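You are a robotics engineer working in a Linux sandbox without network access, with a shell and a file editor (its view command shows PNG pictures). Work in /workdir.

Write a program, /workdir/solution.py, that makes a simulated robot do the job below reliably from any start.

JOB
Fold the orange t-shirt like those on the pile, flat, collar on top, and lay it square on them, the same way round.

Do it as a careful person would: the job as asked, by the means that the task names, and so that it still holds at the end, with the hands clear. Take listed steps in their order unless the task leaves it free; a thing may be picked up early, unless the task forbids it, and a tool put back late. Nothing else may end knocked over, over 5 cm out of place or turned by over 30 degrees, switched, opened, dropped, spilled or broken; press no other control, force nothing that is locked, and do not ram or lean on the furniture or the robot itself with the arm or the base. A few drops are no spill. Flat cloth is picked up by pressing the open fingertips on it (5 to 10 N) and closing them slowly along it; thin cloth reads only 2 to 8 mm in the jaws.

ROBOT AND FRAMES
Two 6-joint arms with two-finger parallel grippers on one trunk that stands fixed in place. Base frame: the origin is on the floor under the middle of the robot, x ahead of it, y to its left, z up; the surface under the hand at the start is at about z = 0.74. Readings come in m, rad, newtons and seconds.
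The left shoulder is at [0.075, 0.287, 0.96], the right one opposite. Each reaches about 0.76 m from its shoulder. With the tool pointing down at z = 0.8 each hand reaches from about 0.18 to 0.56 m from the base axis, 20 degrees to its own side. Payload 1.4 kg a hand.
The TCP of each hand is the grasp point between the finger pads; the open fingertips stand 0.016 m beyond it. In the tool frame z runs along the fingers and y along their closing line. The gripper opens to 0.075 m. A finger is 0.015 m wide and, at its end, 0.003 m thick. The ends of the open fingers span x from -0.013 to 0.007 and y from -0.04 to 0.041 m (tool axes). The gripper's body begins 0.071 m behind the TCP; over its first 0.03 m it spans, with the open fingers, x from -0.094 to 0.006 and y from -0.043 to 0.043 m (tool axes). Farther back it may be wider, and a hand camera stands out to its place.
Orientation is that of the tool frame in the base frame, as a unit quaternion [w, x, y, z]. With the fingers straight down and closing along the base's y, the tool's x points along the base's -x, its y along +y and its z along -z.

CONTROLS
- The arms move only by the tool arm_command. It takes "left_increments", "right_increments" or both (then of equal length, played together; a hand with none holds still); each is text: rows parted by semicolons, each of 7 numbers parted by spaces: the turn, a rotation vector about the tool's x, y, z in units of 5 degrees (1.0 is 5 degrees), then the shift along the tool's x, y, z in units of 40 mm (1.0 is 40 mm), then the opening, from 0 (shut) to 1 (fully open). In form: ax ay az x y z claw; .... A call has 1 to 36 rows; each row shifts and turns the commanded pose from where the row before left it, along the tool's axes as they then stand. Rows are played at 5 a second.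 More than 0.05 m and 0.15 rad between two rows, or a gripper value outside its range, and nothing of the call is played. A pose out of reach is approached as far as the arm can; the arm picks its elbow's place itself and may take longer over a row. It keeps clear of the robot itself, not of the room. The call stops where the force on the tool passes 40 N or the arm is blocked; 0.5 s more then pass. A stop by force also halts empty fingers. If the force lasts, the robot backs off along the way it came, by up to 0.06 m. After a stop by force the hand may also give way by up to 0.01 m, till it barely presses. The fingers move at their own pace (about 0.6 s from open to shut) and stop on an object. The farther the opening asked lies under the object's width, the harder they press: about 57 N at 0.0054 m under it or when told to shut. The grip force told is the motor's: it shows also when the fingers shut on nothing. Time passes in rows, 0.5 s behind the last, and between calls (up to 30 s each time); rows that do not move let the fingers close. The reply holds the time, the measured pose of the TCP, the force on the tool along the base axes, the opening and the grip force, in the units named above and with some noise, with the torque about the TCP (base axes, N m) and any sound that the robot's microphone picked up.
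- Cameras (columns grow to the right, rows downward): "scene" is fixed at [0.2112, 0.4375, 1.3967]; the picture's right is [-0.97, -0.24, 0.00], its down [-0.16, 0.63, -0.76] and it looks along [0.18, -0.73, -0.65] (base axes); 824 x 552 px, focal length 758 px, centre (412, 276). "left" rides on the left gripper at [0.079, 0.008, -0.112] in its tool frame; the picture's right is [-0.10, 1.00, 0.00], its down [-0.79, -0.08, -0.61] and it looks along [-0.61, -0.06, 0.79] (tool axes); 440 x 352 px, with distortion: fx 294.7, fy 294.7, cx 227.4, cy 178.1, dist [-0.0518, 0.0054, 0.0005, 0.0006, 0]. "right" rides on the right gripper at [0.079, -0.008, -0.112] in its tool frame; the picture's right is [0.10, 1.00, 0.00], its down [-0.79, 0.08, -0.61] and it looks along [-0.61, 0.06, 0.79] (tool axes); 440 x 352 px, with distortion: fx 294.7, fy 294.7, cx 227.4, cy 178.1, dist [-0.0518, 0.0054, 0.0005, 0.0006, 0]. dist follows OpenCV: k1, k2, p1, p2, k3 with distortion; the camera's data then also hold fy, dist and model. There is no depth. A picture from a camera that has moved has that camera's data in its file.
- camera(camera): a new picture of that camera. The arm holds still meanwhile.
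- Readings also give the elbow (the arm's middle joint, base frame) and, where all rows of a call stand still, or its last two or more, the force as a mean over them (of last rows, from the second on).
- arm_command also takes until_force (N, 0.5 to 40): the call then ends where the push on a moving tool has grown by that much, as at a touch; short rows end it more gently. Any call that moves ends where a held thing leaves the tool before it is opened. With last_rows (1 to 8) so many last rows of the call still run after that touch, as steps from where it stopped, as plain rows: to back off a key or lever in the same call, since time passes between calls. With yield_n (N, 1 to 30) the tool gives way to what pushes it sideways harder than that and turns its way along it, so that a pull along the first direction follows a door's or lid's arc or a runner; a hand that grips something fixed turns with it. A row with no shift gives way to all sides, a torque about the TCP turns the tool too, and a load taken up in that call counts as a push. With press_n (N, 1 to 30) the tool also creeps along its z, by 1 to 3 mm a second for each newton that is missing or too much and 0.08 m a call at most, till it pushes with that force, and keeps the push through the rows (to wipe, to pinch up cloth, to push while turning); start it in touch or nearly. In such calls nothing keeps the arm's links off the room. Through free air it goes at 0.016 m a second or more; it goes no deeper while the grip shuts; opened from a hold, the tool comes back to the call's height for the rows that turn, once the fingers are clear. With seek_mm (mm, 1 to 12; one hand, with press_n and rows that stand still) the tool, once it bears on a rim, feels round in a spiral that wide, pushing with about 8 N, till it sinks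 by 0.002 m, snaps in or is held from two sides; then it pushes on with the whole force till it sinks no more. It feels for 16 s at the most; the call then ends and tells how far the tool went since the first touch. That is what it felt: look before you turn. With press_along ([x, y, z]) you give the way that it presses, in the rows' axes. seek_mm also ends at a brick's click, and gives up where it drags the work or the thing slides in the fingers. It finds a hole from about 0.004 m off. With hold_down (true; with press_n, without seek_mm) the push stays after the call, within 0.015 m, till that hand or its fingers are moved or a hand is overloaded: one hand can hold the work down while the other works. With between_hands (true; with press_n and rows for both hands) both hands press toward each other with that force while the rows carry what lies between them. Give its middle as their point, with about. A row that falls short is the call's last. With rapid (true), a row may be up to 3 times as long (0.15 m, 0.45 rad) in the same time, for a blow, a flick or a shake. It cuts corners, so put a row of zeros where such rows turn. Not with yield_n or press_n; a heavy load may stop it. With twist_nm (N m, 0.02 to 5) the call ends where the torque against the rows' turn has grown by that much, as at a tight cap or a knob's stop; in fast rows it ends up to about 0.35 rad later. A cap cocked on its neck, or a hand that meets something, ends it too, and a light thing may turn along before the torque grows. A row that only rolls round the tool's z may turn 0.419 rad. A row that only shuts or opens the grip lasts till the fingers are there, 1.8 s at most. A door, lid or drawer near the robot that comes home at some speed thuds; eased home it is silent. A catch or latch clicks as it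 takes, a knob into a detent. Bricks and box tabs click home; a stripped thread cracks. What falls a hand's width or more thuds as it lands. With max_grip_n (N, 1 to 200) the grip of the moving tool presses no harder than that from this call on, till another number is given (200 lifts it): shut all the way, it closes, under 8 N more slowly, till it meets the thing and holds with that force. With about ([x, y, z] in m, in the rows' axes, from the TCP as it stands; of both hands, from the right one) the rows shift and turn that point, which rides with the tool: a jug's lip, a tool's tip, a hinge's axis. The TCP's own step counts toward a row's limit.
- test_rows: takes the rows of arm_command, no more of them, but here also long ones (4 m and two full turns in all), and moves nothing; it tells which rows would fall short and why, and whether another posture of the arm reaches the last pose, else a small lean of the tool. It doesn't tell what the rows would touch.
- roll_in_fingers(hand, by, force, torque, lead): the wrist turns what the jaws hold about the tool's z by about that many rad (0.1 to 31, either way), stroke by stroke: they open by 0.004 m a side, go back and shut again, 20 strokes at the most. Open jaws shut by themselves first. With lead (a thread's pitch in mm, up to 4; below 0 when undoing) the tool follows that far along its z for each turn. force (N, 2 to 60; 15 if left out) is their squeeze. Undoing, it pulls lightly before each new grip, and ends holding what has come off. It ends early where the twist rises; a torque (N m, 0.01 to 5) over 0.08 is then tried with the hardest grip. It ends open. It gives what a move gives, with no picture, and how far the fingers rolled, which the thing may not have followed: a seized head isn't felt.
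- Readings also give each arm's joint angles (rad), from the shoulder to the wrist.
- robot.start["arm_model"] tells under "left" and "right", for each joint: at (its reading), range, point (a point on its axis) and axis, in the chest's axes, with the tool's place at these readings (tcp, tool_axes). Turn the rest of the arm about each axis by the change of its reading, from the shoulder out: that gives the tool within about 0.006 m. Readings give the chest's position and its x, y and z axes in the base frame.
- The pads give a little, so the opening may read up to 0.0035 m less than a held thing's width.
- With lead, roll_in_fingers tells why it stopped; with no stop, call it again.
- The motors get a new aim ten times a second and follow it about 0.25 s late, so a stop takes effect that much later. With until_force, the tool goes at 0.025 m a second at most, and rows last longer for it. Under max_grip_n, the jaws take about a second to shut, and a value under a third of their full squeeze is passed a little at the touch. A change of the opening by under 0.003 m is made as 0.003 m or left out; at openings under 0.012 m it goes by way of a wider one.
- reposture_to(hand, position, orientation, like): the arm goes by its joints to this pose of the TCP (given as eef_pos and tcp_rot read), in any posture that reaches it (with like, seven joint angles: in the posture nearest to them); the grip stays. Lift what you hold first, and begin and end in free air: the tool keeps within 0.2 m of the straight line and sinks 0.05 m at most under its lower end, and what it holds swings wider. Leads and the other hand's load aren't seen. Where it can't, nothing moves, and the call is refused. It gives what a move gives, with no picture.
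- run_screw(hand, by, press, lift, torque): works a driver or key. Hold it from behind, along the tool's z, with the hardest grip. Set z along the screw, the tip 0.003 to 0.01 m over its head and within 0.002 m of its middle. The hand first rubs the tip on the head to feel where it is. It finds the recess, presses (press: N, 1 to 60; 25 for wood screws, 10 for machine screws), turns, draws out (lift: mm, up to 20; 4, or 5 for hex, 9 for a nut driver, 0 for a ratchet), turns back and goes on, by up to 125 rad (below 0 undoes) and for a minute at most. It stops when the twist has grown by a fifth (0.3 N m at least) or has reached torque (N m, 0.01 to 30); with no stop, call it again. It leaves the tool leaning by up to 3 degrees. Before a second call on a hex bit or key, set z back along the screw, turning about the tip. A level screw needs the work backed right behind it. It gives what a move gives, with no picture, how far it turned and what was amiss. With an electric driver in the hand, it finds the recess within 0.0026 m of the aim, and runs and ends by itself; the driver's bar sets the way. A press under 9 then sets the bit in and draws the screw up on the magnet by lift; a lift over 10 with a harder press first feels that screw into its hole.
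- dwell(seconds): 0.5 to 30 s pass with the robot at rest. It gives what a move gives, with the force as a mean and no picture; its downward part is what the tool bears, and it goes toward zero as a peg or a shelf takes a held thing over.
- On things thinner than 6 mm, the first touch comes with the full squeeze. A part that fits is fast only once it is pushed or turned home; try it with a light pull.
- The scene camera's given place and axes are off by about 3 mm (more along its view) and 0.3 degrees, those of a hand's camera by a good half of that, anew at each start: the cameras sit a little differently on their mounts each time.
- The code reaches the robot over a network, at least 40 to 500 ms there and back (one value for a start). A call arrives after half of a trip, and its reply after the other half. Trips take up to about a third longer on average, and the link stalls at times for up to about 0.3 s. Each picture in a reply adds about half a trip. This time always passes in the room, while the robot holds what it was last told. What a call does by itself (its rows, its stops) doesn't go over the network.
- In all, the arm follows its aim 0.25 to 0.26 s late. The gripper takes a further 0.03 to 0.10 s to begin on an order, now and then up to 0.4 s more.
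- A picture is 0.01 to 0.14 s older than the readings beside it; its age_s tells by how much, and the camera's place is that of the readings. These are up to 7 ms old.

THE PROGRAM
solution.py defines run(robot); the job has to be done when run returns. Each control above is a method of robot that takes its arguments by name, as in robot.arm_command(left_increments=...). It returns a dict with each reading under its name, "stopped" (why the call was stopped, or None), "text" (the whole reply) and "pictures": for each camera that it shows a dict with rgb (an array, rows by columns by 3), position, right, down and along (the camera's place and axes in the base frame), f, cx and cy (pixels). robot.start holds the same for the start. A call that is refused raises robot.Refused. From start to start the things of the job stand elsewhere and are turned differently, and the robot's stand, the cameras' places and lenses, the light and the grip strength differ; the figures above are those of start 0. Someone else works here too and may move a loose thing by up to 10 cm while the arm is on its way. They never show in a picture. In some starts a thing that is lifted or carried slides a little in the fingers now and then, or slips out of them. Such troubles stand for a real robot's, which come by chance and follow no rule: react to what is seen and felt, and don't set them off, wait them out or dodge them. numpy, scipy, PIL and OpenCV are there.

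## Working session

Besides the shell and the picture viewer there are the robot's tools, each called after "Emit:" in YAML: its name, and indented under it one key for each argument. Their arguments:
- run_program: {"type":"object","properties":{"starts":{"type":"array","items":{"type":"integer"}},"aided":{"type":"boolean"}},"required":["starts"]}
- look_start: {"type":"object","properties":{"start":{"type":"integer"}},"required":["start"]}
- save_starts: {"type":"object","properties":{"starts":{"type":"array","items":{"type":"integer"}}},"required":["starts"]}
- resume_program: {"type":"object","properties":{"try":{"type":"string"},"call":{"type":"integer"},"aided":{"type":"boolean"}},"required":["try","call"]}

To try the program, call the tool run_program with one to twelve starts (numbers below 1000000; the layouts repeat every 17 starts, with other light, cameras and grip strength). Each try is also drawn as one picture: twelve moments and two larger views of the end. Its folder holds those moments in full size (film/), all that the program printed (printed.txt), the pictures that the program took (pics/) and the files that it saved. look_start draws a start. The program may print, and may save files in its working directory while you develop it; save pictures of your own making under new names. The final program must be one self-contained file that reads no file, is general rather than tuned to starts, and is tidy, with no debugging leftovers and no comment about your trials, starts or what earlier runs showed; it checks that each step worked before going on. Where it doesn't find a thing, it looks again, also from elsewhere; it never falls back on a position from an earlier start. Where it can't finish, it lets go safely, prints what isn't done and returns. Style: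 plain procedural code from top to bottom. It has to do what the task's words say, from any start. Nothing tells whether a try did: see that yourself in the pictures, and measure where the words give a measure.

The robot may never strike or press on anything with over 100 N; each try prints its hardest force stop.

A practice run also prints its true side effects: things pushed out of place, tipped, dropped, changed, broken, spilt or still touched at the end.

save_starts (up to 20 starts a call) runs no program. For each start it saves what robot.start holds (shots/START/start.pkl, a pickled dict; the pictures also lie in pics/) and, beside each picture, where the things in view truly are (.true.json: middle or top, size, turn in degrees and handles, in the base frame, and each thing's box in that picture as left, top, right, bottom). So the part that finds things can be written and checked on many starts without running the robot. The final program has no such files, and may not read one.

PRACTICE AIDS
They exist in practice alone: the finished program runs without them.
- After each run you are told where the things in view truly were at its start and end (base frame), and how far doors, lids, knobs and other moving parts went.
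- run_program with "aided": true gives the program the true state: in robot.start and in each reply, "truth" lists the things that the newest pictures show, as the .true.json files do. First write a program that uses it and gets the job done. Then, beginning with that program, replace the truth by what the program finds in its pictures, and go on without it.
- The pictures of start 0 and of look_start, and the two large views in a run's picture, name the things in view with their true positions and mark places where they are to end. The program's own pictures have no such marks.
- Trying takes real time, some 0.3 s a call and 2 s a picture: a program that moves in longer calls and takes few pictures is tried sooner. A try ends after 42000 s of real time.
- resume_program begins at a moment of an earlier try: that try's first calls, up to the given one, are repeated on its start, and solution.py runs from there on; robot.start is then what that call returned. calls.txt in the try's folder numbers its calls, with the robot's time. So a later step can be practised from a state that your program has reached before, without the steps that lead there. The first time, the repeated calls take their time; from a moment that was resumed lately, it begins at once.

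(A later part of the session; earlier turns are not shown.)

View /tmp/m.png

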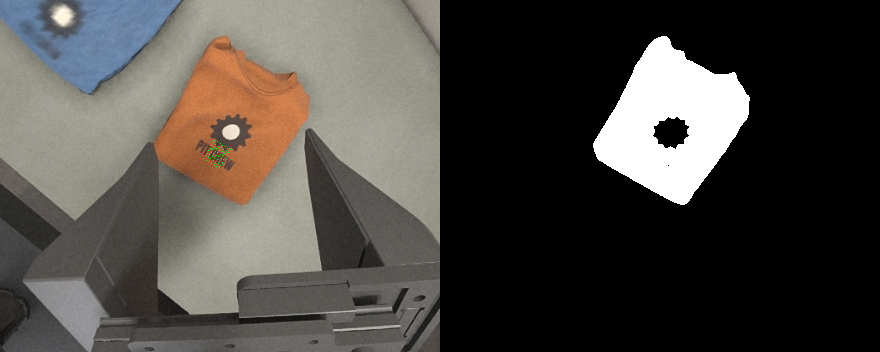

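```bash
cd /workdir/runs; ls 090_start140/pics/*.png | xargs -n1 basename | tr '\n' ' '; grep -n 'fit strip\|fit folded\|fold_in_half\|touch\|settle\|slide_strip' 090_start140/log.txt | tail -42 | head -28 | cut -c1-170; grep -A1 'fit folded' 090_start140/log.txt | head -0; grep '^     \[' 090_start140/log.txt | tail -2 | cut -c1-420
```

```text
000_left.png 000_right.png 000_scene.png 004_left.png 006_left.png 010_right.png 013_right.png 017_left.png 019_left.png 025_right.png 031_left.png 042_left.png 046_right.png 048_scene.png 052_left.png 058_right.png 069_left.png 073_right.png 076_scene.png 084_left.png 088_right.png 091_scene.png 094_left.png 095_right.png 106_left.png 109_right.png 112_scene.png 114_left.png 123_left.png 125_left.png 128_left.png 130_left.png 132_left.png 94:[60] slide<slide_strip<attempt t=126.7 w=560 n=3 l tip=[0.377 0.    0.802] err=[-1.  0.  3.] F=[0. 1. 1.] gap=0.0747 gf=0
95:[61] slide<slide_strip<attempt t=128.2 w=572 n=4 l tip=[0.376 0.001 0.744] err=[-4.  1.  6.] F=[-3.  2.  8.] gap=0.0747 gf=0
96:[62] slide<slide_strip<attempt t=129.3 w=600 n=2 l tip=[ 0.358 -0.     0.743] err=[ 8. -1.  5.] F=[ 5. -1. 14.] gap=0.0747 gf=0
97:[63] slide<slide_strip<attempt t=130.9 w=629 n=4 l tip=[ 0.355 -0.001  0.843] err=[ 5. -2. -3.] F=[ 1.  1. -1.] gap=0.0747 gf=0
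105:## fit strip [0.224 0.004] -0.7 [-0.006 -0.005 -0.01  -0.007 -0.01  -0.011  0.001  0.004 -0.006] 1.0
110:[71] travel<fold_in_half<attempt t=149.5 w=642 n=14 l tip=[0.691 0.084 0.814] err=[-5.  2. -1.] F=[-7.  0.  0.] gap=0.0547 gf=0
111:[71] travel<fold_in_half<attempt t=149.5 w=642 n=14 r tip=[ 0.69 -0.08  0.82] err=[-6. -1. -1.] F=[-7. -1.  1.] gap=0.0549 gf=0
112:[72] fold_in_half<attempt<fold t=150.8 w=643 n=2 l tip=[0.695 0.082 0.78 ] err=[-1. -0.  3.] F=[-6.  2.  0.] gap=0.0547 gf=0
113:[72] fold_in_half<attempt<fold t=150.8 w=643 n=2 r tip=[ 0.694 -0.079  0.784] err=[-3.  0.  1.] F=[0. 0. 2.] gap=0.0549 gf=0
114:[73] settle<fold_in_half<attempt camera {'camera': 'left'} w=643
115:## settle left [11. -8.] 0.87 104
116:[74] settle<fold_in_half<attempt camera {'camera': 'right'} w=644
117:## settle right [7. 2.] 0.88 101
118:[75] pinch<fold_in_half<attempt t=152.8 w=660 n=3 l tip=[0.684 0.088 0.745] err=[ 1. -3.  8.] F=[-5.  1.  4.] gap=0.0548 gf=0
119:[75] pinch<fold_in_half<attempt t=152.8 w=660 n=3 r tip=[ 0.688 -0.08   0.752] err=[-0.  3.  6.] F=[-6. -1.  4.] gap=0.055 gf=0
120:   touch left 0.4 0.004
121:   touch right 0.6 0.004
122:[76] pinch<fold_in_half<attempt t=155.3 w=720 n=9 l tip=[0.669 0.071 0.746] err=[14. -4. 14.] F=[5. 1. 5.] gap=0.0029 gf=50
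123:[76] pinch<fold_in_half<attempt t=155.3 w=720 n=9 r tip=[ 0.674 -0.061  0.753] err=[13.  4. 12.] F=[ 4. -0.  4.] gap=0.003 gf=49
124:[77] fold_in_half<attempt<fold t=156.3 w=744 n=1 l tip=[0.669 0.068 0.749] err=[ 3. -2.  5.] F=[-6.  2.  1.] gap=0.0029 gf=50
125:[77] fold_in_half<attempt<fold t=156.3 w=744 n=1 r tip=[ 0.675 -0.059  0.757] err=[4. 1. 6.] F=[-6. -2.  2.] gap=0.003 gf=50
126:[78] fold_in_half<attempt<fold t=161.9 w=885 n=23 l tip=[0.263 0.081 0.764] err=[-1. -2.  4.] F=[ 0. -0.  1.] gap=0.0027 gf=50
127:[78] fold_in_half<attempt<fold t=161.9 w=885 n=23 r tip=[ 0.266 -0.053  0.766] err=[-2. -1.  3.] F=[0. 1. 1.] gap=0.003 gf=51
128:[79] fold_in_half<attempt<fold t=163.8 w=931 n=6 l tip=[0.254 0.113 0.825] err=[ 5. -4. -2.] F=[-0.  1. -1.] gap=0.0138 gf=0
129:[79] fold_in_half<attempt<fold t=163.8 w=931 n=6 r tip=[ 0.256 -0.077  0.826] err=[ 4.  6. -4.] F=[ 0. -0. -1.] gap=0.014 gf=0
138:## fit folded [0.34  0.004] 0.5 [-0.016 -0.01  -0.002] 0.78
143:fit folded [0.448 0.534] 2.5 [-0.008 -0.003  0.001] 0.84
144:fit folded [0.449 0.534] 92.3 [-0.027  0.015  0.   ] 0.78
     [('blue', [0.45, 0.527, 0.771], 3.0, 0), ('grey', [0.453, 0.531, 0.75], 2.0, 0)] [([[0.231, -0.092, 0.753], [0.701, -0.088, 0.743], [0.702, 0.094, 0.746], [0.227, 0.077, 0.75]], 0.769, [[0.23, -0.017, 0.755], [0.243, -0.006, 0.76], [0.61, -0.049, 0.762], [0.596, 0.061, 0.764]], [0.705, -0.001, 0.742])]
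     [('blue', [0.45, 0.527, 0.771], 3.0, 0), ('grey', [0.453, 0.531, 0.75], 2.0, 0)] [([[0.229, -0.087, 0.762], [0.446, -0.092, 0.759], [0.444, 0.096, 0.744], [0.224, 0.086, 0.751]], 0.787, [[0.246, -0.014, 0.752], [0.255, -0.003, 0.75], [0.279, -0.048, 0.753], [0.274, 0.046, 0.751]], [0.233, -0.008, 0.749])]
```

```bash
cd /workdir/dev && ls && wc -l src/* && cat src/d_job*
```

```text
camerr.py
crop.py
e1.py
e2.py
e3.py
ed.py
env.py
fake.py
fin.py
fin2.py
final.sh
fins.py
gm_left.npy
gm_right.npy
kin.py
lb.py
lg.sh
lib.py
lib0.py
lib1.py
lib2.py
log.pkl
mk.sh
mont.py
old
ov.py
src
state.pkl
t.py
t10.py
t11.py
t12.py
t13.py
t14.py
t15.py
t16.py
t17.py
t18.py
t19.py
t2.py
t20.py
t21.py
t22.py
t23.py
t24.py
t25.py
t26.py
t27.py
t28.py
t29.py
t3.py
t30.py
t31.py
t32.py
t33.py
t34.py
t35.py
t36.py
t4.py
t40.py
t41.py
t42.py
t43.py
t44.py
t45.py
t46.py
t47.py
t48.py
t49.py
t5.py
t50.py
t51.py
t52.py
t53.py
t54.py
t55.py
t56.py
t57.py
t58.py
t59.py
t6.py
t60.py
t61.py
t7.py
t8.py
t9.py
var.sh
vis0.py
  327 src/a_arm.py
  298 src/b_see.py
  114 src/c_cloth.py
  435 src/d_job.py
   74 src/dbg.py
   35 src/x50.py
   36 src/x51.py
   36 src/x52.py
   27 src/x53.py
   28 src/x60.py
   38 src/x61.py
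   39 src/x62.py
   12 src/x63.py
   11 src/x64.py
   39 src/x70.py
   12 src/x71.py
    5 src/x72.py
    5 src/x73.py
   11 src/x74.py
   24 src/x75.py
    3 src/x76.py
 1609 total

# ---------------------------------------------------------------- finding the shirt and the pile

WORK_VIEWS = np.array([(0.45, -0.03), (0.39, -0.1), (0.48, 0.05)])
PILE_VIEWS = np.array([(0.43, 0.4), (0.33, 0.48), (0.52, 0.32), (0.45, 0.1)])


def find_shirt():
    """Find the flat shirt from high and low with both hands' cameras, and set the arms' readings right by it."""
    scene = make_view("scene", state["robot"].start["pictures"]["scene"])
    for target in WORK_VIEWS:
        views = []
        for hand in HANDS:
            park([OTHER[hand]])
            views.append(look_at(hand, target))
            travel({hand: (np.array([0.27, 0.07 * SIDE[hand], 0.96]), tool(0), OPEN)})
            views.append(take_view(hand))
        park()
        frame, _ = search(votes_for(views, orange, CLOTH), SHIRT, np.arange(-180, 180, 4))
        frame, offsets, misses = calibrate(views + [scene], frame)
        note("survey", frame, [round(share_on([miss]), 2) for miss in misses])  #D
        if min(share_on([miss]) for miss in misses[:-1]) > 0.5:
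            state["offsets"] = offsets
            return {"form": "flat", "frame": frame, "outline": SHIRT}
        scene = take_view("scene")
    raise Trouble("the orange t-shirt is not found lying flat")


def find_again(frame):
    """Tell how far the shirt, last seen at frame, has been folded, and where it lies."""
    for target in WORK_VIEWS:
        views = look_with_both(target)
        votes = votes_for(views, orange, CLOTH)
        found = {form: search_form(votes, form, np.degrees(frame[2]) + np.arange(-24, 25, 3)) for form in FORMS}
        note("forms", np.array([area for _, area in found.values()]))  #D
        form = max(found, key=lambda name: found[name][1])
        shirt = fit_form(views, form, np.r_[found[form][0][:3], frame[3]])
        if shirt["match"] > 0.45:
            shirt["frame"][2] += np.pi * (form == "folded")
            return shirt
    raise Trouble("the shirt is out of shape")


def print_share(view, colour, frame, height):
    """How much of the place where a folded shirt has its print, toward the fold, is not of the shirt's colour."""
    spots = placed(np.mgrid[-0.07:-0.035:0.005, -0.015:0.016:0.005].reshape(2, -1).T, frame)
    where, shown = pixels_of(view, np.c_[spots, np.full(len(spots), height)])
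    return np.mean(shown & ~colour(view["rgb"])[where])


def find_folded(colour, targets, near, raised_at):
    """Look down on one target after the other for a folded shirt, and once more if it lies not so near to the target.

    raised_at(place) tells how far above the table it would lie there. Returns None if it is not found.
    """
    for target in targets:
        for again in (False, True):
            view = look_at("left", target)
            frame, area = search_form(votes_for([view], colour, TABLE + 0.03), "folded", np.arange(-90, 90, 4))
            if area < 0.005 or again or np.linalg.norm(frame[:2] - target) < near:
                break
            target = frame[:2]
        if area > 0.02:
            raised = raised_at(frame[:2])
            fits = [fit_form([view], "folded", frame + [0, 0, k * np.pi / 2, 0], colour, raised) for k in range(4)]
            shares = [print_share(view, colour, fit["frame"], TABLE + 0.02 + raised) for fit in fits]
            found = fits[np.argmax(shares)]
            found["frame"][2] = wrapped(found["frame"][2])
            note("folded", found["frame"], round(found["match"], 2), np.array(shares))  #D
            if found["match"] > 0.35 and max(shares) > 0.25:
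                return found | {"seen at": target, "raised": raised}
    return None


def find_pile():
    targets = [state["pile"]["seen at"], *PILE_VIEWS] if "pile" in state else PILE_VIEWS
    pile = find_folded(blue, targets, 0.025, lambda place: PILE_TOP - TABLE - 0.02)
    if pile is None:
        raise Trouble("the pile is not found")
    state["pile"] = pile
    return pile


def find_folded_shirt(target):
    def raised_at(place):
        return (PILE_TOP - TABLE) * (np.linalg.norm(place - state["pile"]["frame"][:2]) < 0.12)

    shirt = find_folded(orange, [target, WORK_VIEWS[2], state["pile"]["seen at"]], 0.1, raised_at)
    if shirt is None:
        raise Trouble("the shirt is not found neatly folded")
    return shirt


def check_place(view, thing, colour, height, least):
    """Make sure that a folded shirt still fills its place in the view, and nothing else of its colour shows."""
    votes = votes_for([view], colour, height)
    inside = (np.abs(within(GRID, thing["frame"])) < thing["outline"][2]).all(-1) & (votes != 0)
    note("place", (np.sum(inside & (votes > 0)) + 10) / (np.sum(inside | (votes > 0)) + 10))  #D
    if np.sum(inside & (votes > 0)) + 10 < least * (np.sum(inside | (votes > 0)) + 10):
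        raise Trouble("a shirt is no longer where it was seen")


# ---------------------------------------------------------------- folding

# Places (along, across) by which a side can be taken, the best first.
HEM_HOLDS = [(0.014, 0.158), (0.026, 0.158), (0.038, 0.158), (0.05, 0.158)]
SLEEVE_HOLDS = [(0.376, 0.251), (0.345, 0.233), (0.4, 0.222), (0.315, 0.214), (0.42, 0.188)]


def choose_hold(hand, holds, frame, side, lean):
    """The first of these places that the hand can reach, and the pinch for it."""
    for along, across in holds:
        wish = placed([along, side * across], frame), np.degrees(frame[2]) - 90 * side
        with suppress(Trouble):
            return (along, across), plan_pinches({hand: wish}, 0.045, lean)[hand]
    raise Trouble(f"the shirt is out of the {hand} hand's reach")


def fold_side(shirt, side, goal, half_width):
    """Take a side by hem corner and cuff, draw the shirt to the goal frame, and lay that side over."""
    far, near = HANDS[::side]
    frame, yaw = shirt["frame"], np.degrees(goal[2])
    held, grasps = {}, {}
    held[far], grasps[far] = choose_hold(far, SLEEVE_HOLDS, frame, side, 0.5)

    def arc(hand, share, at=goal, taut=0.0):
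        along, across = held[hand]
        radius, angle = across - half_width - 0.0025 + TAPER[side] * (0.45 - along), np.pi * share
        inward = radius * (1 - np.cos(angle) - taut)
        landing = 0.012 if hand == near else 0.014 + 0.006 * (side < 0)
        height = TABLE + 0.008 + (landing - 0.008) * share + (0.9 if hand == near else 0.8) * radius * np.sin(angle)
        axes = grasps[hand]["axes"] if hand == far else tool(yaw, 22, yaw + 90 * side)
        return np.r_[placed([along + TAPER[side] * inward, side * (across - inward)], at), height], axes, 0.0

    fixed = (20, 20, 20)
    waiting = np.r_[placed([0.33, 0], frame)[0], 0.4 * side, 0.86], tool(0, 25), 0.045
    corner = np.r_[placed([0.014, 0.18 * side], frame), TABLE + 0.04]
    past_stand = np.maximum(corner, [0.215, -1, 0]), tool(yaw, -28), 0.045
    ready = poses_for({near: (past_stand[0] + 0.04 * UP, *past_stand[1:])}) | poses_for({far: waiting})
    travel(ready)
    move(plan({near: [past_stand] * 2}))
    settle(near, shirt)
    held[near], grasps[near] = choose_hold(near, HEM_HOLDS[min(state["repeats"] // 2, 2):], frame, side, 3.5)
    move({near: hover(grasps[near])})
    pinch({near: grasps[near]}, 0.006)
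    aside = poses_for({near: arc(near, 0.08, frame), far: goal_over(grasps[far], 0.026)}, {far: fixed})[near]
    above = poses_for({far: goal_over(grasps[far], 0.07)})[far]
    move({near: [pinch_pose(grasps[near], TABLE + 0.01, 0.0), aside],
          far: [ready[far]] * 2 + [above] + hover(grasps[far])})
    check_hold([near])
    settle(far, shirt)
    pinch({far: grasps[far]}, back=0.005)
    if np.any(goal != frame):
        move(plan({hand: [arc(hand, 0.1, frame)] + [arc(hand, 0.2, frame + f * (goal - frame), 0.08 * f)
                                                    for f in np.linspace(0, 1, 6)] for hand in held}), 0.03)
        check_hold(HANDS)
        show()  #D
        shares = np.linspace(0.3, 1, 7)
    else:
        shares = np.linspace(0, 1, 9)[1:]
    move(plan({hand: [arc(hand, share) for share in shares] for hand in held}), 0.035)
    for hand in held:
        make_up_lag(hand)
    move(plan({hand: brush_off(*arc(hand, 1)[:2], heading(yaw - 90 * side)) for hand in held}))


def work_frame(frame):
    """Where the flat shirt is drawn to, as far as a pull on its left side can: straight ahead and near."""
    if frame[1] + 0.3 * frame[2] > -0.02:
        return frame
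    nearest = placed(SHIRT[[0, -1]], frame)[:, 0].min()
    sideways = -frame[1]
    along = np.clip(max(0.225, nearest - 0.012) - frame[0], -0.6 * max(sideways, 0), 0.2 * max(sideways, 0))
    return np.array([frame[0] + along, 0, 0, frame[3]])


def fold_in_half(shirt):
    """Take the shoulders and roll the upper half low over the lower one, so that the sleeves stay inside.

    The upper half is laid a little to the left, as drawing the shirt on to the pile will shift it back.
    """
    frame, yaw = shirt["frame"], np.degrees(shirt["frame"][2])
    held = {hand: shirt["outline"][corner] - [0.018, 0.032 * SIDE[hand]] for hand, corner in zip(HANDS, (2, -3))}
    wishes = {hand: (placed(held[hand], frame), yaw + 180 + 45 * SIDE[hand]) for hand in HANDS}
    grasps = plan_pinches(wishes, 0.055, 0, (2, 8, 0.5))
    start, end, aside = held["left"][0], 0.05, shirt["outline"][-1, 1] - shirt["outline"][-3, 1] + 0.008
    way = [(start - 0.002, 0.02, 0), (start - 0.015, 0.05, 0.05), (start - 0.05, 0.075, 0.2), (start - 0.1, 0.085, 0.4),
           (start - 0.155, 0.085, 0.6), (start - 0.21, 0.085, 0.8), (start - 0.26, 0.085, 0.9),
           (end + 0.1, 0.075, 1), (end + 0.05, 0.06, 1), (end + 0.015, 0.04, 1), (end, 0.02, 1)]

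    def goal(hand, along, height, turned):
        across = held[hand][1] + 0.004 * SIDE[hand] * min(1, 3 * turned) + aside * turned
        axes = tool(yaw - SIDE[hand] * (45 + 90 * turned), 40 - 25 * turned)
        return np.r_[placed([along, across], frame), TABLE + height], axes, 0.0

    travel(poses_for({hand: goal_over(grasps[hand], 0.07) for hand in HANDS}))
    move({hand: hover(grasps[hand], 0.032) for hand in HANDS})
    for hand in HANDS:
        settle(hand, shirt, 0.012)
    pinch(grasps, 0.009, 0.014)
    move({hand: [pinch_pose(grasps[hand], TABLE, 0.0)] for hand in HANDS})
    paths = plan({hand: [goal(hand, *point) for point in way]
                  + brush_off(*goal(hand, *way[-1])[:2], heading(yaw + 180 - 60 * SIDE[hand]))
                  for hand in HANDS}, smooth=4)
    move({hand: path[:len(way)] for hand, path in paths.items()}, 0.035)
    for hand in HANDS:
        make_up_lag(hand)
    move({hand: path[len(way):] for hand, path in paths.items()})


# ---------------------------------------------------------------- moving the folded shirt

HEM_RANGE = 0.168, 0.225
UPRIGHT = {"left": (8, 4, 1)}


def slide(way, surface, lengthwise):
    """Press the left hand's open fingertips on the shirt, and lead them through (x, y, turn in rad) points.

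    As far as the wrist allows, the fingertips stand side by side across the shirt, clear of its collar.
    """
    way = np.array(way)
    rolls = way[:, 2] - np.radians([bearing(point[:2] - shoulder("left")[:2]) for point in way])
    easiest, slack = -(rolls.max() + rolls.min()) / 2, max(0.0, 1.7 - np.ptp(rolls) / 2)
    yaws = np.degrees(way[:, 2] + easiest + np.clip(wrapped(2 * (lengthwise - easiest)) / 2, -slack, slack))

    def goal(k, height):
        return np.r_[way[k, :2], surface + height], tool(yaws[k]), OPEN

    travel(poses_for({"left": goal(0, 0.11)}))
    move(plan({"left": [goal(0, 0.06)] * 2}, UPRIGHT))
    make_up_lag("left")
    move(plan({"left": [goal(0, height) for height in (0.04, 0.02, 0.008, 0.002)]}, UPRIGHT))
    move(plan({"left": [goal(k, 0.002) for k in range(1, len(way))]}, UPRIGHT), 0.025)
    move(plan({"left": [goal(-1, height) for height in (0.05, 0.11)]}, UPRIGHT))


def slide_strip(frame):
    """Slide the shirt lengthwise by its leading part, till both its hem and its shoulders are within reach."""
    far = np.clip(frame[0], HEM_RANGE[0] + 0.02, HEM_RANGE[1] - 0.011) - frame[0]
    start = placed([0.3 if far > 0 else 0.14, 0], frame)
    shift = (far + 0.008 * np.sign(far)) * heading(np.degrees(frame[2]))[:2]
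    slide([np.r_[start + share * shift, 0] for share in (0, 0.5, 1)], TABLE - 0.002, frame[2])


def slide_folded(frame, goal, firmer):
    """Slide and turn the folded shirt on the table; a large turn is made where the table has room for it.

    The lower half lags in a turn, so the hand turns too far and comes back with the upper half.
    """
    angle = wrapped(goal[2] - frame[2])
    beyond = angle + np.clip(angle, -0.16, 0.16)
    points = [np.r_[frame[:2], 0], np.r_[goal[:2], beyond], np.r_[goal[:2], angle + 0.2 * (beyond - angle)]]
    if abs(angle) > np.pi / 4:
        points.insert(1, np.array([0.42, 0.02, beyond]))
    way = [points[0]]
        count = int(max(np.linalg.norm(b[:2] - a[:2]) / 0.025, abs(b[2] - a[2]) / 0.14)) + 1
        way += list(np.linspace(a, b, count + 1)[1:])
    slide(way, TABLE - 0.003 - firmer, frame[2])


def slide_of(pile):
    """How far to the left of its known place the left hand's camera sees the pile's top shirt, by its left edge."""
    view, beyond = take_view("left"), np.arange(-0.03, 0.06, 0.0005)
    spots = np.stack(np.meshgrid(np.arange(0, 0.051, 0.01), pile["outline"][1, 1] - 0.005 + beyond, indexing="ij"), -1)
    where, shown = pixels_of(view, np.dstack([placed(spots, pile["frame"]), np.full(spots.shape[:2], PILE_TOP)]))
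    votes = np.where(blue(view["rgb"]), 1, orange(view["rgb"]) - 1)[where] * shown
    return max(0.0, np.median(beyond[votes.cumsum(1).argmax(1)]))


def draw_on_pile(shirt, pile):
    """Pinch the edge that faces the pile, draw the shirt steeply up on to the pile and lay it down about its far edge.

    Hanging free, the shirt would fall open. The pinch lies toward the collar, or the hem's corner would get tucked
    under; so the shirt trails the hand a little aslant. If the pile's top shirt slides along, this one follows it
    part of the way.
    """
    frame, place, half = shirt["frame"], pile["frame"], shirt["outline"][1, 1]
    yaw, repeats = np.degrees(place[2]), min(state["repeats"], 2)
    held = np.array([0.02, half - 0.052 - 0.005 * repeats])
    grasp = plan_pinches({"left": (placed(held, frame), np.degrees(frame[2]) - 90)}, OPEN, 2.5)["left"]
    start, radius = within(grasp["spot"], place), half + held[1] + 0.01
    line = held[0] - 0.018 - 0.025 * wrapped(frame[2] - place[2])

    def goal(across, height, lean=0):
        along = np.interp(across, [start[1] + 0.015, start[1] + 0.08, 0, 0.07], [start[0], line, line, held[0] - 0.006])
        return np.r_[placed([along, across], place), TABLE + height], tool(yaw, lean, yaw + 90), 0.0

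    way = [(start[1] - 0.01, 0.045), (start[1] - 0.01, 0.08), (start[1] + 0.005, 0.115, 6),
           (-0.17, radius - 0.036, 12), (-0.095, radius - 0.023, 15), (-0.072, radius - 0.017, 15),
           (-0.041, radius + 0.01, 15), (-0.031, radius + 0.015, 15), (-0.02, radius + 0.014, 15)]
    firm = {"left": (4, 1, 1)}
    path = plan({"left": [goal(*point) for point in way]}, firm)["left"]
    travel(poses_for({"left": goal_over(grasp, 0.11)}))
    move({"left": hover(grasp, 0.05)})
    view = take_view("left")
    tell("start", None)  #D
    check_place(view, shirt, orange, TABLE + 0.012, 0.68)
    check_place(view, pile, blue, PILE_TOP - 0.008, 0.45)
    pinch({"left": grasp}, 0.065 * np.sum((grasp["spot"] - shoulder("left")[:2]) ** 2) - 0.004)
    move({"left": [pinch_pose(grasp, TABLE + 0.015, 0.0)] + path[:2] + path[1:2]}, 0.02)
    note("gap", gap_of("left"))  #D
    if gap_of("left") < 0.0057 - 0.001 * repeats:
        move({"left": [path[0]] + [pinch_pose(grasp, TABLE + 0.015, gap) for gap in (0.0, 0.05, 0.05)]}, 0.02)
        raise Trouble("the left hand has not got all layers of the shirt")
    move({"left": path[2:5]}, 0.012)
    move({"left": path[5:]}, 0.007)
    check_hold(["left"])
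    for stage in (((54, -0.009, 14), (48, -0.008, 11), (40, -0.006, 6), (30, -0.001, 0)),
                  ((18, 0.003, 0), (8, 0.004, 0), (2, 0.004, 0))):
        pivot = 0.85 * slide_of(pile) - half
        note("off" if len(stage) == 3 else "first", "slide", round((pivot + half) / 0.85, 3)); tell("high" if len(stage) == 4 else "s30", None)  #D
        lay = [goal(pivot + drawn + radius * np.cos(np.radians(slope)), 0.045 + radius * np.sin(np.radians(slope)), lean)
               for slope, drawn, lean in stage]
        move(plan({"left": lay}, firm), 0.006)
    tip, axes, _ = lay[-1]
    move(plan({"left": [(tip + 0.024 * heading(yaw + 90) + high * UP, axes, 0.052) for high in (0, 0.005, 0.03, 0.08)]},
              firm), 0.03)


def pat_flat(shirt):
    """Press down the puffed fold, and the hump that the pinch has left, with the open fingertips."""
    frame, (length, width) = shirt["frame"], shirt["outline"][2]
    spots = [(0.025 - length, across, OPEN) for across in (-0.04, 0, 0.04)]
    spots += [(along, width - 0.045, 0.03) for along in (-0.015, 0.02, 0.055)]

    def goal(along, across, gap, height):
        return np.r_[placed([along, across], frame), PILE_TOP + height], tool(np.degrees(frame[2])), gap

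    heights = 0.075, 0.04, 0.016, 0.004, 0.004, 0.035, 0.075
    travel(poses_for({"left": goal(*spots[0], 0.13)}))
    move(plan({"left": [goal(*spots[0], 0.08)] * 2}, UPRIGHT))
    make_up_lag("left")
    for spot in spots:
        move(plan({"left": [goal(*spot, height) for height in heights]}, UPRIGHT))
        if spot in (spots[2], spots[4]): tell("top")  #D


# ---------------------------------------------------------------- the job

def offset_from(frame, goal):
    """How far a frame lies off a goal: along it, across it, and in degrees."""
    return np.r_[within(frame, goal), np.degrees(wrapped(frame[2] - goal[2]))]


def attempt(step, *arguments):
    """Do a step; if it fails, let go, so that the next look tells what is left to do."""
    try:
        step(*arguments)
        state["repeats"] = 0
    except Trouble as trouble:
        print(f"Trying again: {trouble}.")
        state["repeats"] += 1
        let_go()


def fold(shirt, half_width):
    """Fold in the left side, the right side and the upper half; a look after each step tells which is next."""
    for _ in range(10):
        state["shirt"] = shirt  #D
        frame = shirt["frame"]
        if shirt["form"] == "flat":
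            attempt(fold_side, shirt, 1, work_frame(frame), half_width)
        elif shirt["form"] == "half":
            attempt(fold_side, shirt, -1, frame, half_width)
        elif not HEM_RANGE[0] < frame[0] < HEM_RANGE[1]:
            attempt(slide_strip, frame)
        else:
            attempt(fold_in_half, shirt)
        shirt = find_again(frame)
        show()  #D
        if shirt["form"] == "folded":
            return shirt
    raise Trouble("the folds keep failing")


def beside(pile, table):
    """The frame next to the pile from which the shirt is drawn on to it; table holds the x of its two edges."""
    frame = np.r_[placed([0, -0.28], pile["frame"]), pile["frame"][2:]]
    corners = placed(pile["outline"], frame)[:, 0]
    shift = max(0.0, table[0] - 0.025 - corners.min()) + min(0.0, table[1] - corners.max())
    return np.r_[placed([shift / np.cos(frame[2]), 0], frame), frame[2:]]


def lay_on_pile(shirt, table):
    """Slide the folded shirt beside the pile, the same way round, and draw it on to the pile."""
    slides = 0
    for _ in range(10):
        state["shirt"] = shirt  #D
        pile = find_pile()
        goal = beside(pile, table)
        off = np.abs(offset_from(shirt["frame"], goal))
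        note("stage", offset_from(shirt["frame"], goal))  #D
        if (off > np.array([0.02, 0.018, 5]) + min(slides, 2) * np.array([0.01, 0.004, 7])).any():
            attempt(slide_folded, shirt["frame"], goal, 0.002 * min(slides, 2))
            shirt, slides = find_folded_shirt(goal[:2]), slides + 1
        else:
            attempt(draw_on_pile, shirt, pile)
            shirt = find_folded_shirt(goal[:2] if state["repeats"] else pile["seen at"])
        if shirt["raised"]:
            tell("top", None)  #D
            return shirt
    raise Trouble("the shirt does not get on to the pile")


def check_square(shirt, pile):
    """Compare the shirt's edges, size and way round with those of the shirt under it."""
    along, across, degrees = offset_from(shirt["frame"], pile["frame"])
    note("off", "pile", offset_from(shirt["frame"], pile["frame"]), shirt["outline"][2] * 2); tell("end", None)  #D
    larger = shirt["outline"][2] - pile["outline"][2]
    worst = np.max([np.abs([along, across]) + np.abs(larger), 2 * np.abs(larger)])
    if worst > 0.025 or abs(degrees) > 12:
        raise Trouble(f"it is off by up to {100 * worst:.1f} cm and {abs(degrees):.0f} degrees")


def run(robot):
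    begin(robot)
    undone = "the t-shirt is neither folded nor on the pile"
    try:
        shirt = find_shirt()
        reach = placed(SHIRT, shirt["frame"])[:, 0]
        table = reach.min() - 0.035, reach.max() + 0.07
        half_width = np.clip(find_pile()["outline"][1, 1] - 0.003, 0.096, 0.104)
        park()
        state.update(half_width=half_width, table=table)  #D
        shirt = fold(shirt, half_width)
        undone = "the folded t-shirt does not lie square on the pile"
        pat_flat(lay_on_pile(shirt, table))
        check_square(find_folded_shirt(state["pile"]["seen at"]), state["pile"])
        print("The t-shirt lies folded on the pile.")
    except (Trouble, robot.Refused) as trouble:
        print(f"Not done: {undone} ({trouble}).")
        with suppress(Trouble, robot.Refused):
            let_go()
```

```bash
cd /workdir/dev && cat src/b_see*
```

```text
# ---------------------------------------------------------------- seeing

# Half the outline of a t-shirt that lies flat: along it from the hem, and across from its middle.
HALF_SHIRT = [(0, 0.1825), (0.296, 0.1825), (0.279, 0.22), (0.378, 0.281), (0.387, 0.275), (0.455, 0.153),
              (0.487, 0.07), (0.499, 0.057), (0.487, 0.03), (0.484, 0)]
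SHIRT = np.array([(a, -b) for a, b in HALF_SHIRT] + HALF_SHIRT[-2::-1])[::-1]
CLOTH = TABLE + 0.003
# The left side is folded in deeper toward the hem, by this slope, as that flap unrolls a little on the way to the pile.
TAPER = {1: 0.05, -1: 0.0}
GRID = np.stack(np.meshgrid(np.arange(0, 1.001, 0.01), np.arange(-0.8, 0.801, 0.01), indexing="ij"), -1)


def orthonormal(matrix):
    u, _, v = np.linalg.svd(matrix)
    return u @ v


def project(view, points, pose):
    local = (points - pose[0]) @ pose[1]
    depth = np.maximum(local[..., 2], 1e-3)
    x, y = local[..., 0] / depth, local[..., 1] / depth
    k1, k2, p1, p2, k3 = view["dist"]
    r = np.minimum(x * x + y * y, 2.5)
    radial = 1 + k1 * r + k2 * r ** 2 + k3 * r ** 3
    x, y = x * radial + 2 * p1 * x * y + p2 * (r + 2 * x * x), y * radial + p1 * (r + 2 * y * y) + 2 * p2 * x * y
    return np.stack([x, y], -1) * view["lens"].diagonal()[:2] + view["lens"][:2, 2]


def rays(view, pixels):
    flat = cv2.undistortPoints(pixels.astype(float).reshape(-1, 1, 2), view["lens"], view["dist"]).reshape(-1, 2)
    return np.c_[flat, np.ones(len(flat))]


def on_plane(directions, pose, height):
    """Where rays of a camera meet a level plane, and how far off that is."""
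    directions = directions @ pose[1].T
    distance = (height - pose[0][2]) / np.minimum(directions[:, 2], -0.05)
    return (pose[0] + distance[:, None] * directions)[:, :2], distance


def make_view(name, picture):
    """A picture with its lens, its camera's place as read, and the pixels that the own gripper or the stand hides."""
    axes = orthonormal(np.array([picture["right"], picture["down"], picture["along"]]).T)
    view = {"name": name, "rgb": picture["rgb"], "pose": (np.array(picture["position"]), axes),
            "lens": np.array([[picture["f"], 0, picture["cx"]], [0, picture.get("fy", picture["f"]), picture["cy"]],
                              [0, 0, 1.0]]),
            "dist": np.array(picture.get("dist", np.zeros(5)), float)}
    hidden = np.zeros(view["rgb"].shape[:2], np.uint8)
    if name in HANDS:
        position, axes = view["hand"] = read_pose(name)
        half = gap_of(name) / 2
        parts = [[[0.008, s * (half - 0.001), 0.018], [0.008, s * (half + 0.004), 0.018],
                  [-0.013, s * (half - 0.001), 0.018], [0.008, s * (half + 0.029), -0.066],
                  [0.008, s * (half - 0.001), -0.07], [-0.06, s * (half - 0.001), -0.06]] for s in (-1, 1)]
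        parts.append([[x, y, z] for x in (0.008, -0.094) for y in (-0.062, 0.062) for z in (-0.064, -0.09)])
        for part in parts:
            corners = project(view, position + np.array(part) @ axes.T, view["pose"])
            cv2.fillConvexPoly(hidden, cv2.convexHull(corners.astype(np.int32)), 1)
        hidden = cv2.dilate(hidden, np.ones((13, 13), np.uint8))
    hidden[:3], hidden[-3:], hidden[:, :3], hidden[:, -3:] = 1, 1, 1, 1
    pixels = np.indices(hidden.shape)[::-1, ::4, ::4]
    stand = on_plane(rays(view, pixels.reshape(2, -1).T), camera_pose(view), STAND_TOP)[0][:, 0] < STAND_FRONT + 0.004
    stand = cv2.resize(stand.reshape(pixels.shape[1:]).astype(np.uint8), hidden.shape[::-1])
    view["hidden"] = (hidden | stand) > 0
    return view


def take_view(name):
    return make_view(name, state["robot"].camera(camera=name)["pictures"][name])


def camera_pose(view, offsets=None, error=np.zeros(6)):
    """The camera's true place and axes; error turns and shifts it further, about the TCP for a hand."""
    position, axes = view["pose"]
    pivot, rotation, shift = position, turn(error[:3]), error[3:]
    if "hand" in view:
        pivot = view["hand"][0]
        place, tool_axes = shifted(view["name"], *view["hand"], (offsets or state["offsets"])[view["name"]])
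        rotation, shift = rotation @ tool_axes @ view["hand"][1].T, shift + place - pivot
    return pivot + shift + rotation @ (position - pivot), rotation @ axes


def balanced(rgb):
    """Red, green and blue of a picture, scaled so that its grey parts are neutral."""
    smooth = cv2.GaussianBlur(rgb, (0, 0), 0.9) + 4.0
    sample = smooth[::4, ::4].reshape(-1, 3)
    sample = np.vstack([sample / sample[:, 1:2], np.ones(3)])
    grey = sample[(np.abs(np.log(sample[:, 0])) < 0.24) & (np.abs(np.log(sample[:, 0] / sample[:, 2])) < 0.45)]
    return np.moveaxis(smooth / np.median(grey, 0), -1, 0)


def orange(rgb):
    red, green, blue_ = balanced(rgb)
    return (red > 1.24 * green) & (red > 1.36 * blue_)


def blue(rgb):
    red, _, blue_ = balanced(rgb)
    return (blue_ > 1.32 * red) & (blue_ > 35)


def pixels_of(view, points):
    """The rows and columns at which a view has these points, and whether it shows them."""
    pose = camera_pose(view)
    pixels = np.clip(project(view, points, pose), 0, np.array(view["hidden"].shape[::-1]) - 1).astype(int)
    where = pixels[..., 1], pixels[..., 0]
    return where, ~view["hidden"][where] & (unit(points - pose[0]) @ pose[1][:, 2] > 0.6)


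def votes_for(views, colour, height):
    """For each centimetre of the table: 1 where the views show the colour, -1 where they do not, 0 where none sees."""
    points = np.concatenate([GRID, np.full((*GRID.shape[:2], 1), height)], -1)
    found, seen = np.zeros(GRID.shape[:2]), np.zeros(GRID.shape[:2])
    for view in views:
        where, shown = pixels_of(view, points)
        found, seen = found + (shown & colour(view["rgb"])[where]), seen + shown
    return (2 * found - seen) / np.maximum(seen, 1)


def search(votes, outline, yaws):
    """The frame, with one of these yaws, at which the outline gathers most votes, and their area in square metres."""
    best = []
    for yaw in np.radians(yaws):
        stamp = np.zeros((121, 121))
        corners = placed(outline, np.array([60, 60, yaw, 100]))
        cv2.fillPoly(stamp, [np.round(corners[:, ::-1]).astype(np.int32)], 1)
        score = cv2.filter2D(votes, -1, stamp, borderType=cv2.BORDER_CONSTANT)
        at = np.unravel_index(score.argmax(), score.shape)
        best.append((score[at] * 1e-4, *GRID[at], yaw))
    area, *frame = max(best)
    return np.r_[frame, 1], area


def edges_of(view, mask, every=4):
    """Rays to points on the mask's outline that nothing hides, and rays to a step farther along it."""
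    mask = cv2.morphologyEx(mask.astype(np.uint8), cv2.MORPH_OPEN, np.ones((3, 3), np.uint8))
    lines = [c[:, 0] for c in cv2.findContours(mask, cv2.RETR_EXTERNAL, cv2.CHAIN_APPROX_NONE)[0]
             if cv2.contourArea(c) > 150]
    if not lines:
        return np.zeros((0, 3)), np.zeros((0, 3))
    pixels = np.vstack(lines)
    along = unit(np.vstack([np.roll(line, -4, 0) - np.roll(line, 4, 0) for line in lines]))
    chosen = np.flatnonzero(~view["hidden"][pixels[:, 1], pixels[:, 0]])[::every]
    if not len(chosen):
        return np.zeros((0, 3)), np.zeros((0, 3))
    return rays(view, pixels[chosen] + 0.5), rays(view, pixels[chosen] + 0.5 + along[chosen])


def nearest_sides(points, along, outline):
    """For edge points, the nearest side of the outline that runs their way, and the distance to it."""
    sides = np.roll(outline, -1, 0) - outline
    offsets = points[:, None] - outline
    share = np.clip((offsets * sides).sum(-1) / (sides * sides).sum(-1), 0, 1)
    distance = np.linalg.norm(offsets - share[..., None] * sides, axis=-1) + 0.2 * (along @ unit(sides).T > -0.75)
    return distance.argmin(1), distance.min(1)


def fit_edges(edge_sets, model, spread, height=CLOTH, reach=0.04):
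    """Fit parameters, with these prior spreads about zero, so that the edges lie on an outline.

    model(x) gives the cameras' poses and the outline. Returns x and each edge point's distance from the outline.
    """
    x = np.zeros(len(spread))
    for tolerance in np.r_[np.geomspace(reach, 0.002, 8), 0.002, 0.002]:
        poses, outline = model(x)
        matches = []
        for (first, second), pose in zip(edge_sets, poses):
            points, distance = on_plane(first, pose, height)
            side, miss = nearest_sides(points, unit(on_plane(second, pose, height)[0] - points), outline)
            matches.append((side, miss, 1 / (1 + (miss / tolerance) ** 2) / (0.003 + 0.012 * distance)))

        def residuals(values):
            poses, outline = model(values)
            normals = unit(np.roll(outline, -1, 0) - outline) @ np.array([[0, -1], [1, 0]])
            parts = [((on_plane(edges[0], pose, height)[0] - outline[side]) * normals[side]).sum(1) * weight
                     for edges, pose, (side, _, weight) in zip(edge_sets, poses, matches)]
            return np.concatenate(parts + [values / spread])

        now = residuals(x)
        slopes = np.stack([(residuals(x + 1e-5 * e) - now) / 1e-5 for e in np.eye(len(x))], 1)
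        x = x - np.linalg.lstsq(slopes, now, rcond=None)[0]
    return x, [miss for _, miss, _ in matches]


def look_pose(hand, target):
    """A pose from which the hand's camera looks down on target from as high and as straight as it can."""
    mount = orthonormal(np.array([[-0.1 * SIDE[hand], 1, 0], [-0.79, -0.08 * SIDE[hand], -0.61],
                                  [-0.61, -0.06 * SIDE[hand], 0.79]]).T)
    yaw, height, back, aside = (a.ravel() for a in np.meshgrid(
        np.radians(np.arange(-150, 151, 15)), np.arange(1.25, 0.99, -0.03), np.arange(-0.1, 0.21, 0.05),
        np.arange(-0.18, 0.19, 0.06)))
    ahead = np.c_[np.cos(yaw), np.sin(yaw), 0 * yaw]
    camera = np.r_[target[:2], 0] + height[:, None] * UP - back[:, None] * ahead + aside[:, None] * np.cross(UP, ahead)
    along = unit(np.r_[target[:2], TABLE] + 0.16 * (height - TABLE)[:, None] * ahead - camera)
    down = unit(ahead - along * (ahead * along).sum(1, keepdims=True))
    axes = np.stack([np.cross(down, along), down, along], -1) @ mount.T
    places = camera - axes @ np.array([0.079, 0.008 * SIDE[hand], -0.112])
    angles = joints(hand, places, axes)[0]
    faults, _ = strains(hand, places, axes, OPEN)
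    good = (faults < -0.004).all(1) & (np.abs(angles[:, 3:]) < [1.42, 1.4, 1.93]).all(1)
    good &= (places[:, 0] > 0.2) & (places[:, 2] > 0.88)
    if not good.any():
        raise Trouble(f"the {hand} hand cannot look at {np.round(target, 2)}")
    best = np.where(good, height - 2 * (back ** 2 + aside ** 2) - 0.011 * np.abs(yaw), -9).argmax()
    return places[best], axes[best], OPEN


def look_at(hand, target):
    travel({hand: look_pose(hand, target)})
    return take_view(hand)


def look_with_both(target):
    """A picture from high above with each hand's camera."""
    views = []
    for hand in HANDS:
        park([OTHER[hand]])
        views.append(look_at(hand, target))
    park()
    return views


def share_on(misses, tolerance=0.006):
    return float(np.mean(np.r_[np.concatenate(misses), 1] < tolerance))


def calibrate(views, frame):
    """Refine the flat shirt's frame, and learn from it how far the joints stand off their readings."""
    edge_sets = [edges_of(view, orange(view["rgb"]), 5) for view in views]
    spread = [0.05, 0.05, 0.2, 0.01] + 2 * [0.01, 0.007, 0.012, 0.04, 0.04, 0.05]
    for view in views:
        spread += [0.006] * 3 + [0.002 if "hand" in view else 0.003] * 3

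    def offsets_of(x):
        return {"left": SAG + x[4:10], "right": SAG + x[10:16]}

    def model(x):
        poses = [camera_pose(view, offsets_of(x), error) for view, error in zip(views, x[16:].reshape(-1, 6))]
        return poses, placed(SHIRT, frame + x[:4])

    x, misses = fit_edges(edge_sets, model, np.array(spread))
    return frame + x[:4], offsets_of(x), misses


def flat_outline(shape):
    return SHIRT


def strip_outline(shape):
    """The shirt with its sides folded in: shape holds changes of its half widths and of its ends."""
    sides = [[(along, s * (0.107 + width - TAPER[s] * (0.45 - along)))
              for along, width in zip((end, 0.24, 0.474 + shape[8]), widths)]
             for s, widths, end in ((1, shape[:3], shape[6]), (-1, shape[3:6], shape[7]))]
    neck = [(along + shape[8], across) for along, across in HALF_SHIRT[6:]]
    return np.array(sides[0] + neck + [(a, -b) for a, b in neck[-2::-1]] + sides[1][::-1])


def half_outline(shape):
    """The shirt with its left side folded in."""
    return np.vstack([strip_outline(shape)[:3], SHIRT[6:]])


def folded_outline(shape):
    """A folded shirt about its middle, the collar ahead: shape holds changes of length, width and taper."""
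    length, width, taper = 0.117 + shape[0] / 2, 0.104 + shape[1] / 2, shape[2] / 2
    half = [(-length, width - taper), (0, width), (length, width)]
    return np.array(half + [(a, -b) for a, b in half[::-1]])


# For each form of the shirt: its outline, the spreads of its shape values and the height of its edges.
FORMS = {"flat": (flat_outline, [], CLOTH),
         "half": (half_outline, [0.015] * 6 + [0.005, 0.005, 0.004], TABLE + 0.005),
         "strip": (strip_outline, [0.015] * 6 + [0.01] * 3, TABLE + 0.006),
         "folded": (folded_outline, [0.02, 0.02, 0.01], TABLE + 0.012)}


def fit_form(views, form, frame, colour=orange, raised=0.0):
    """Refine a form's frame and shape from the colour's edges in the views."""
    outline_of, spread, height = FORMS[form]
    edge_sets = [edges_of(view, colour(view["rgb"]), 4) for view in views]
    first = 3 + len(spread)
    spread = [0.03, 0.03, 0.15] + spread + ([0.005] * 3 + [0.002] * 3) * len(views)

    def model(x):
        poses = [camera_pose(view, error=error) for view, error in zip(views, x[first:].reshape(-1, 6))]
        return poses, placed(outline_of(x[3:first]), frame + np.r_[x[:3], 0])

    x, misses = fit_edges(edge_sets, model, np.array(spread), height + raised, 0.03)
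    found = {"form": form, "frame": frame + np.r_[x[:3], 0], "outline": outline_of(x[3:first]),
             "match": share_on(misses)}
    (note if colour is orange else log)("fit", form, found["frame"][:2], round(np.degrees(found["frame"][2]), 1), x[3:first].round(3), round(found["match"], 2))  #D
    return found


def search_form(votes, form, yaws):
    outline_of, spread, _ = FORMS[form]
    return search(votes, outline_of(np.zeros(len(spread))), yaws)
```

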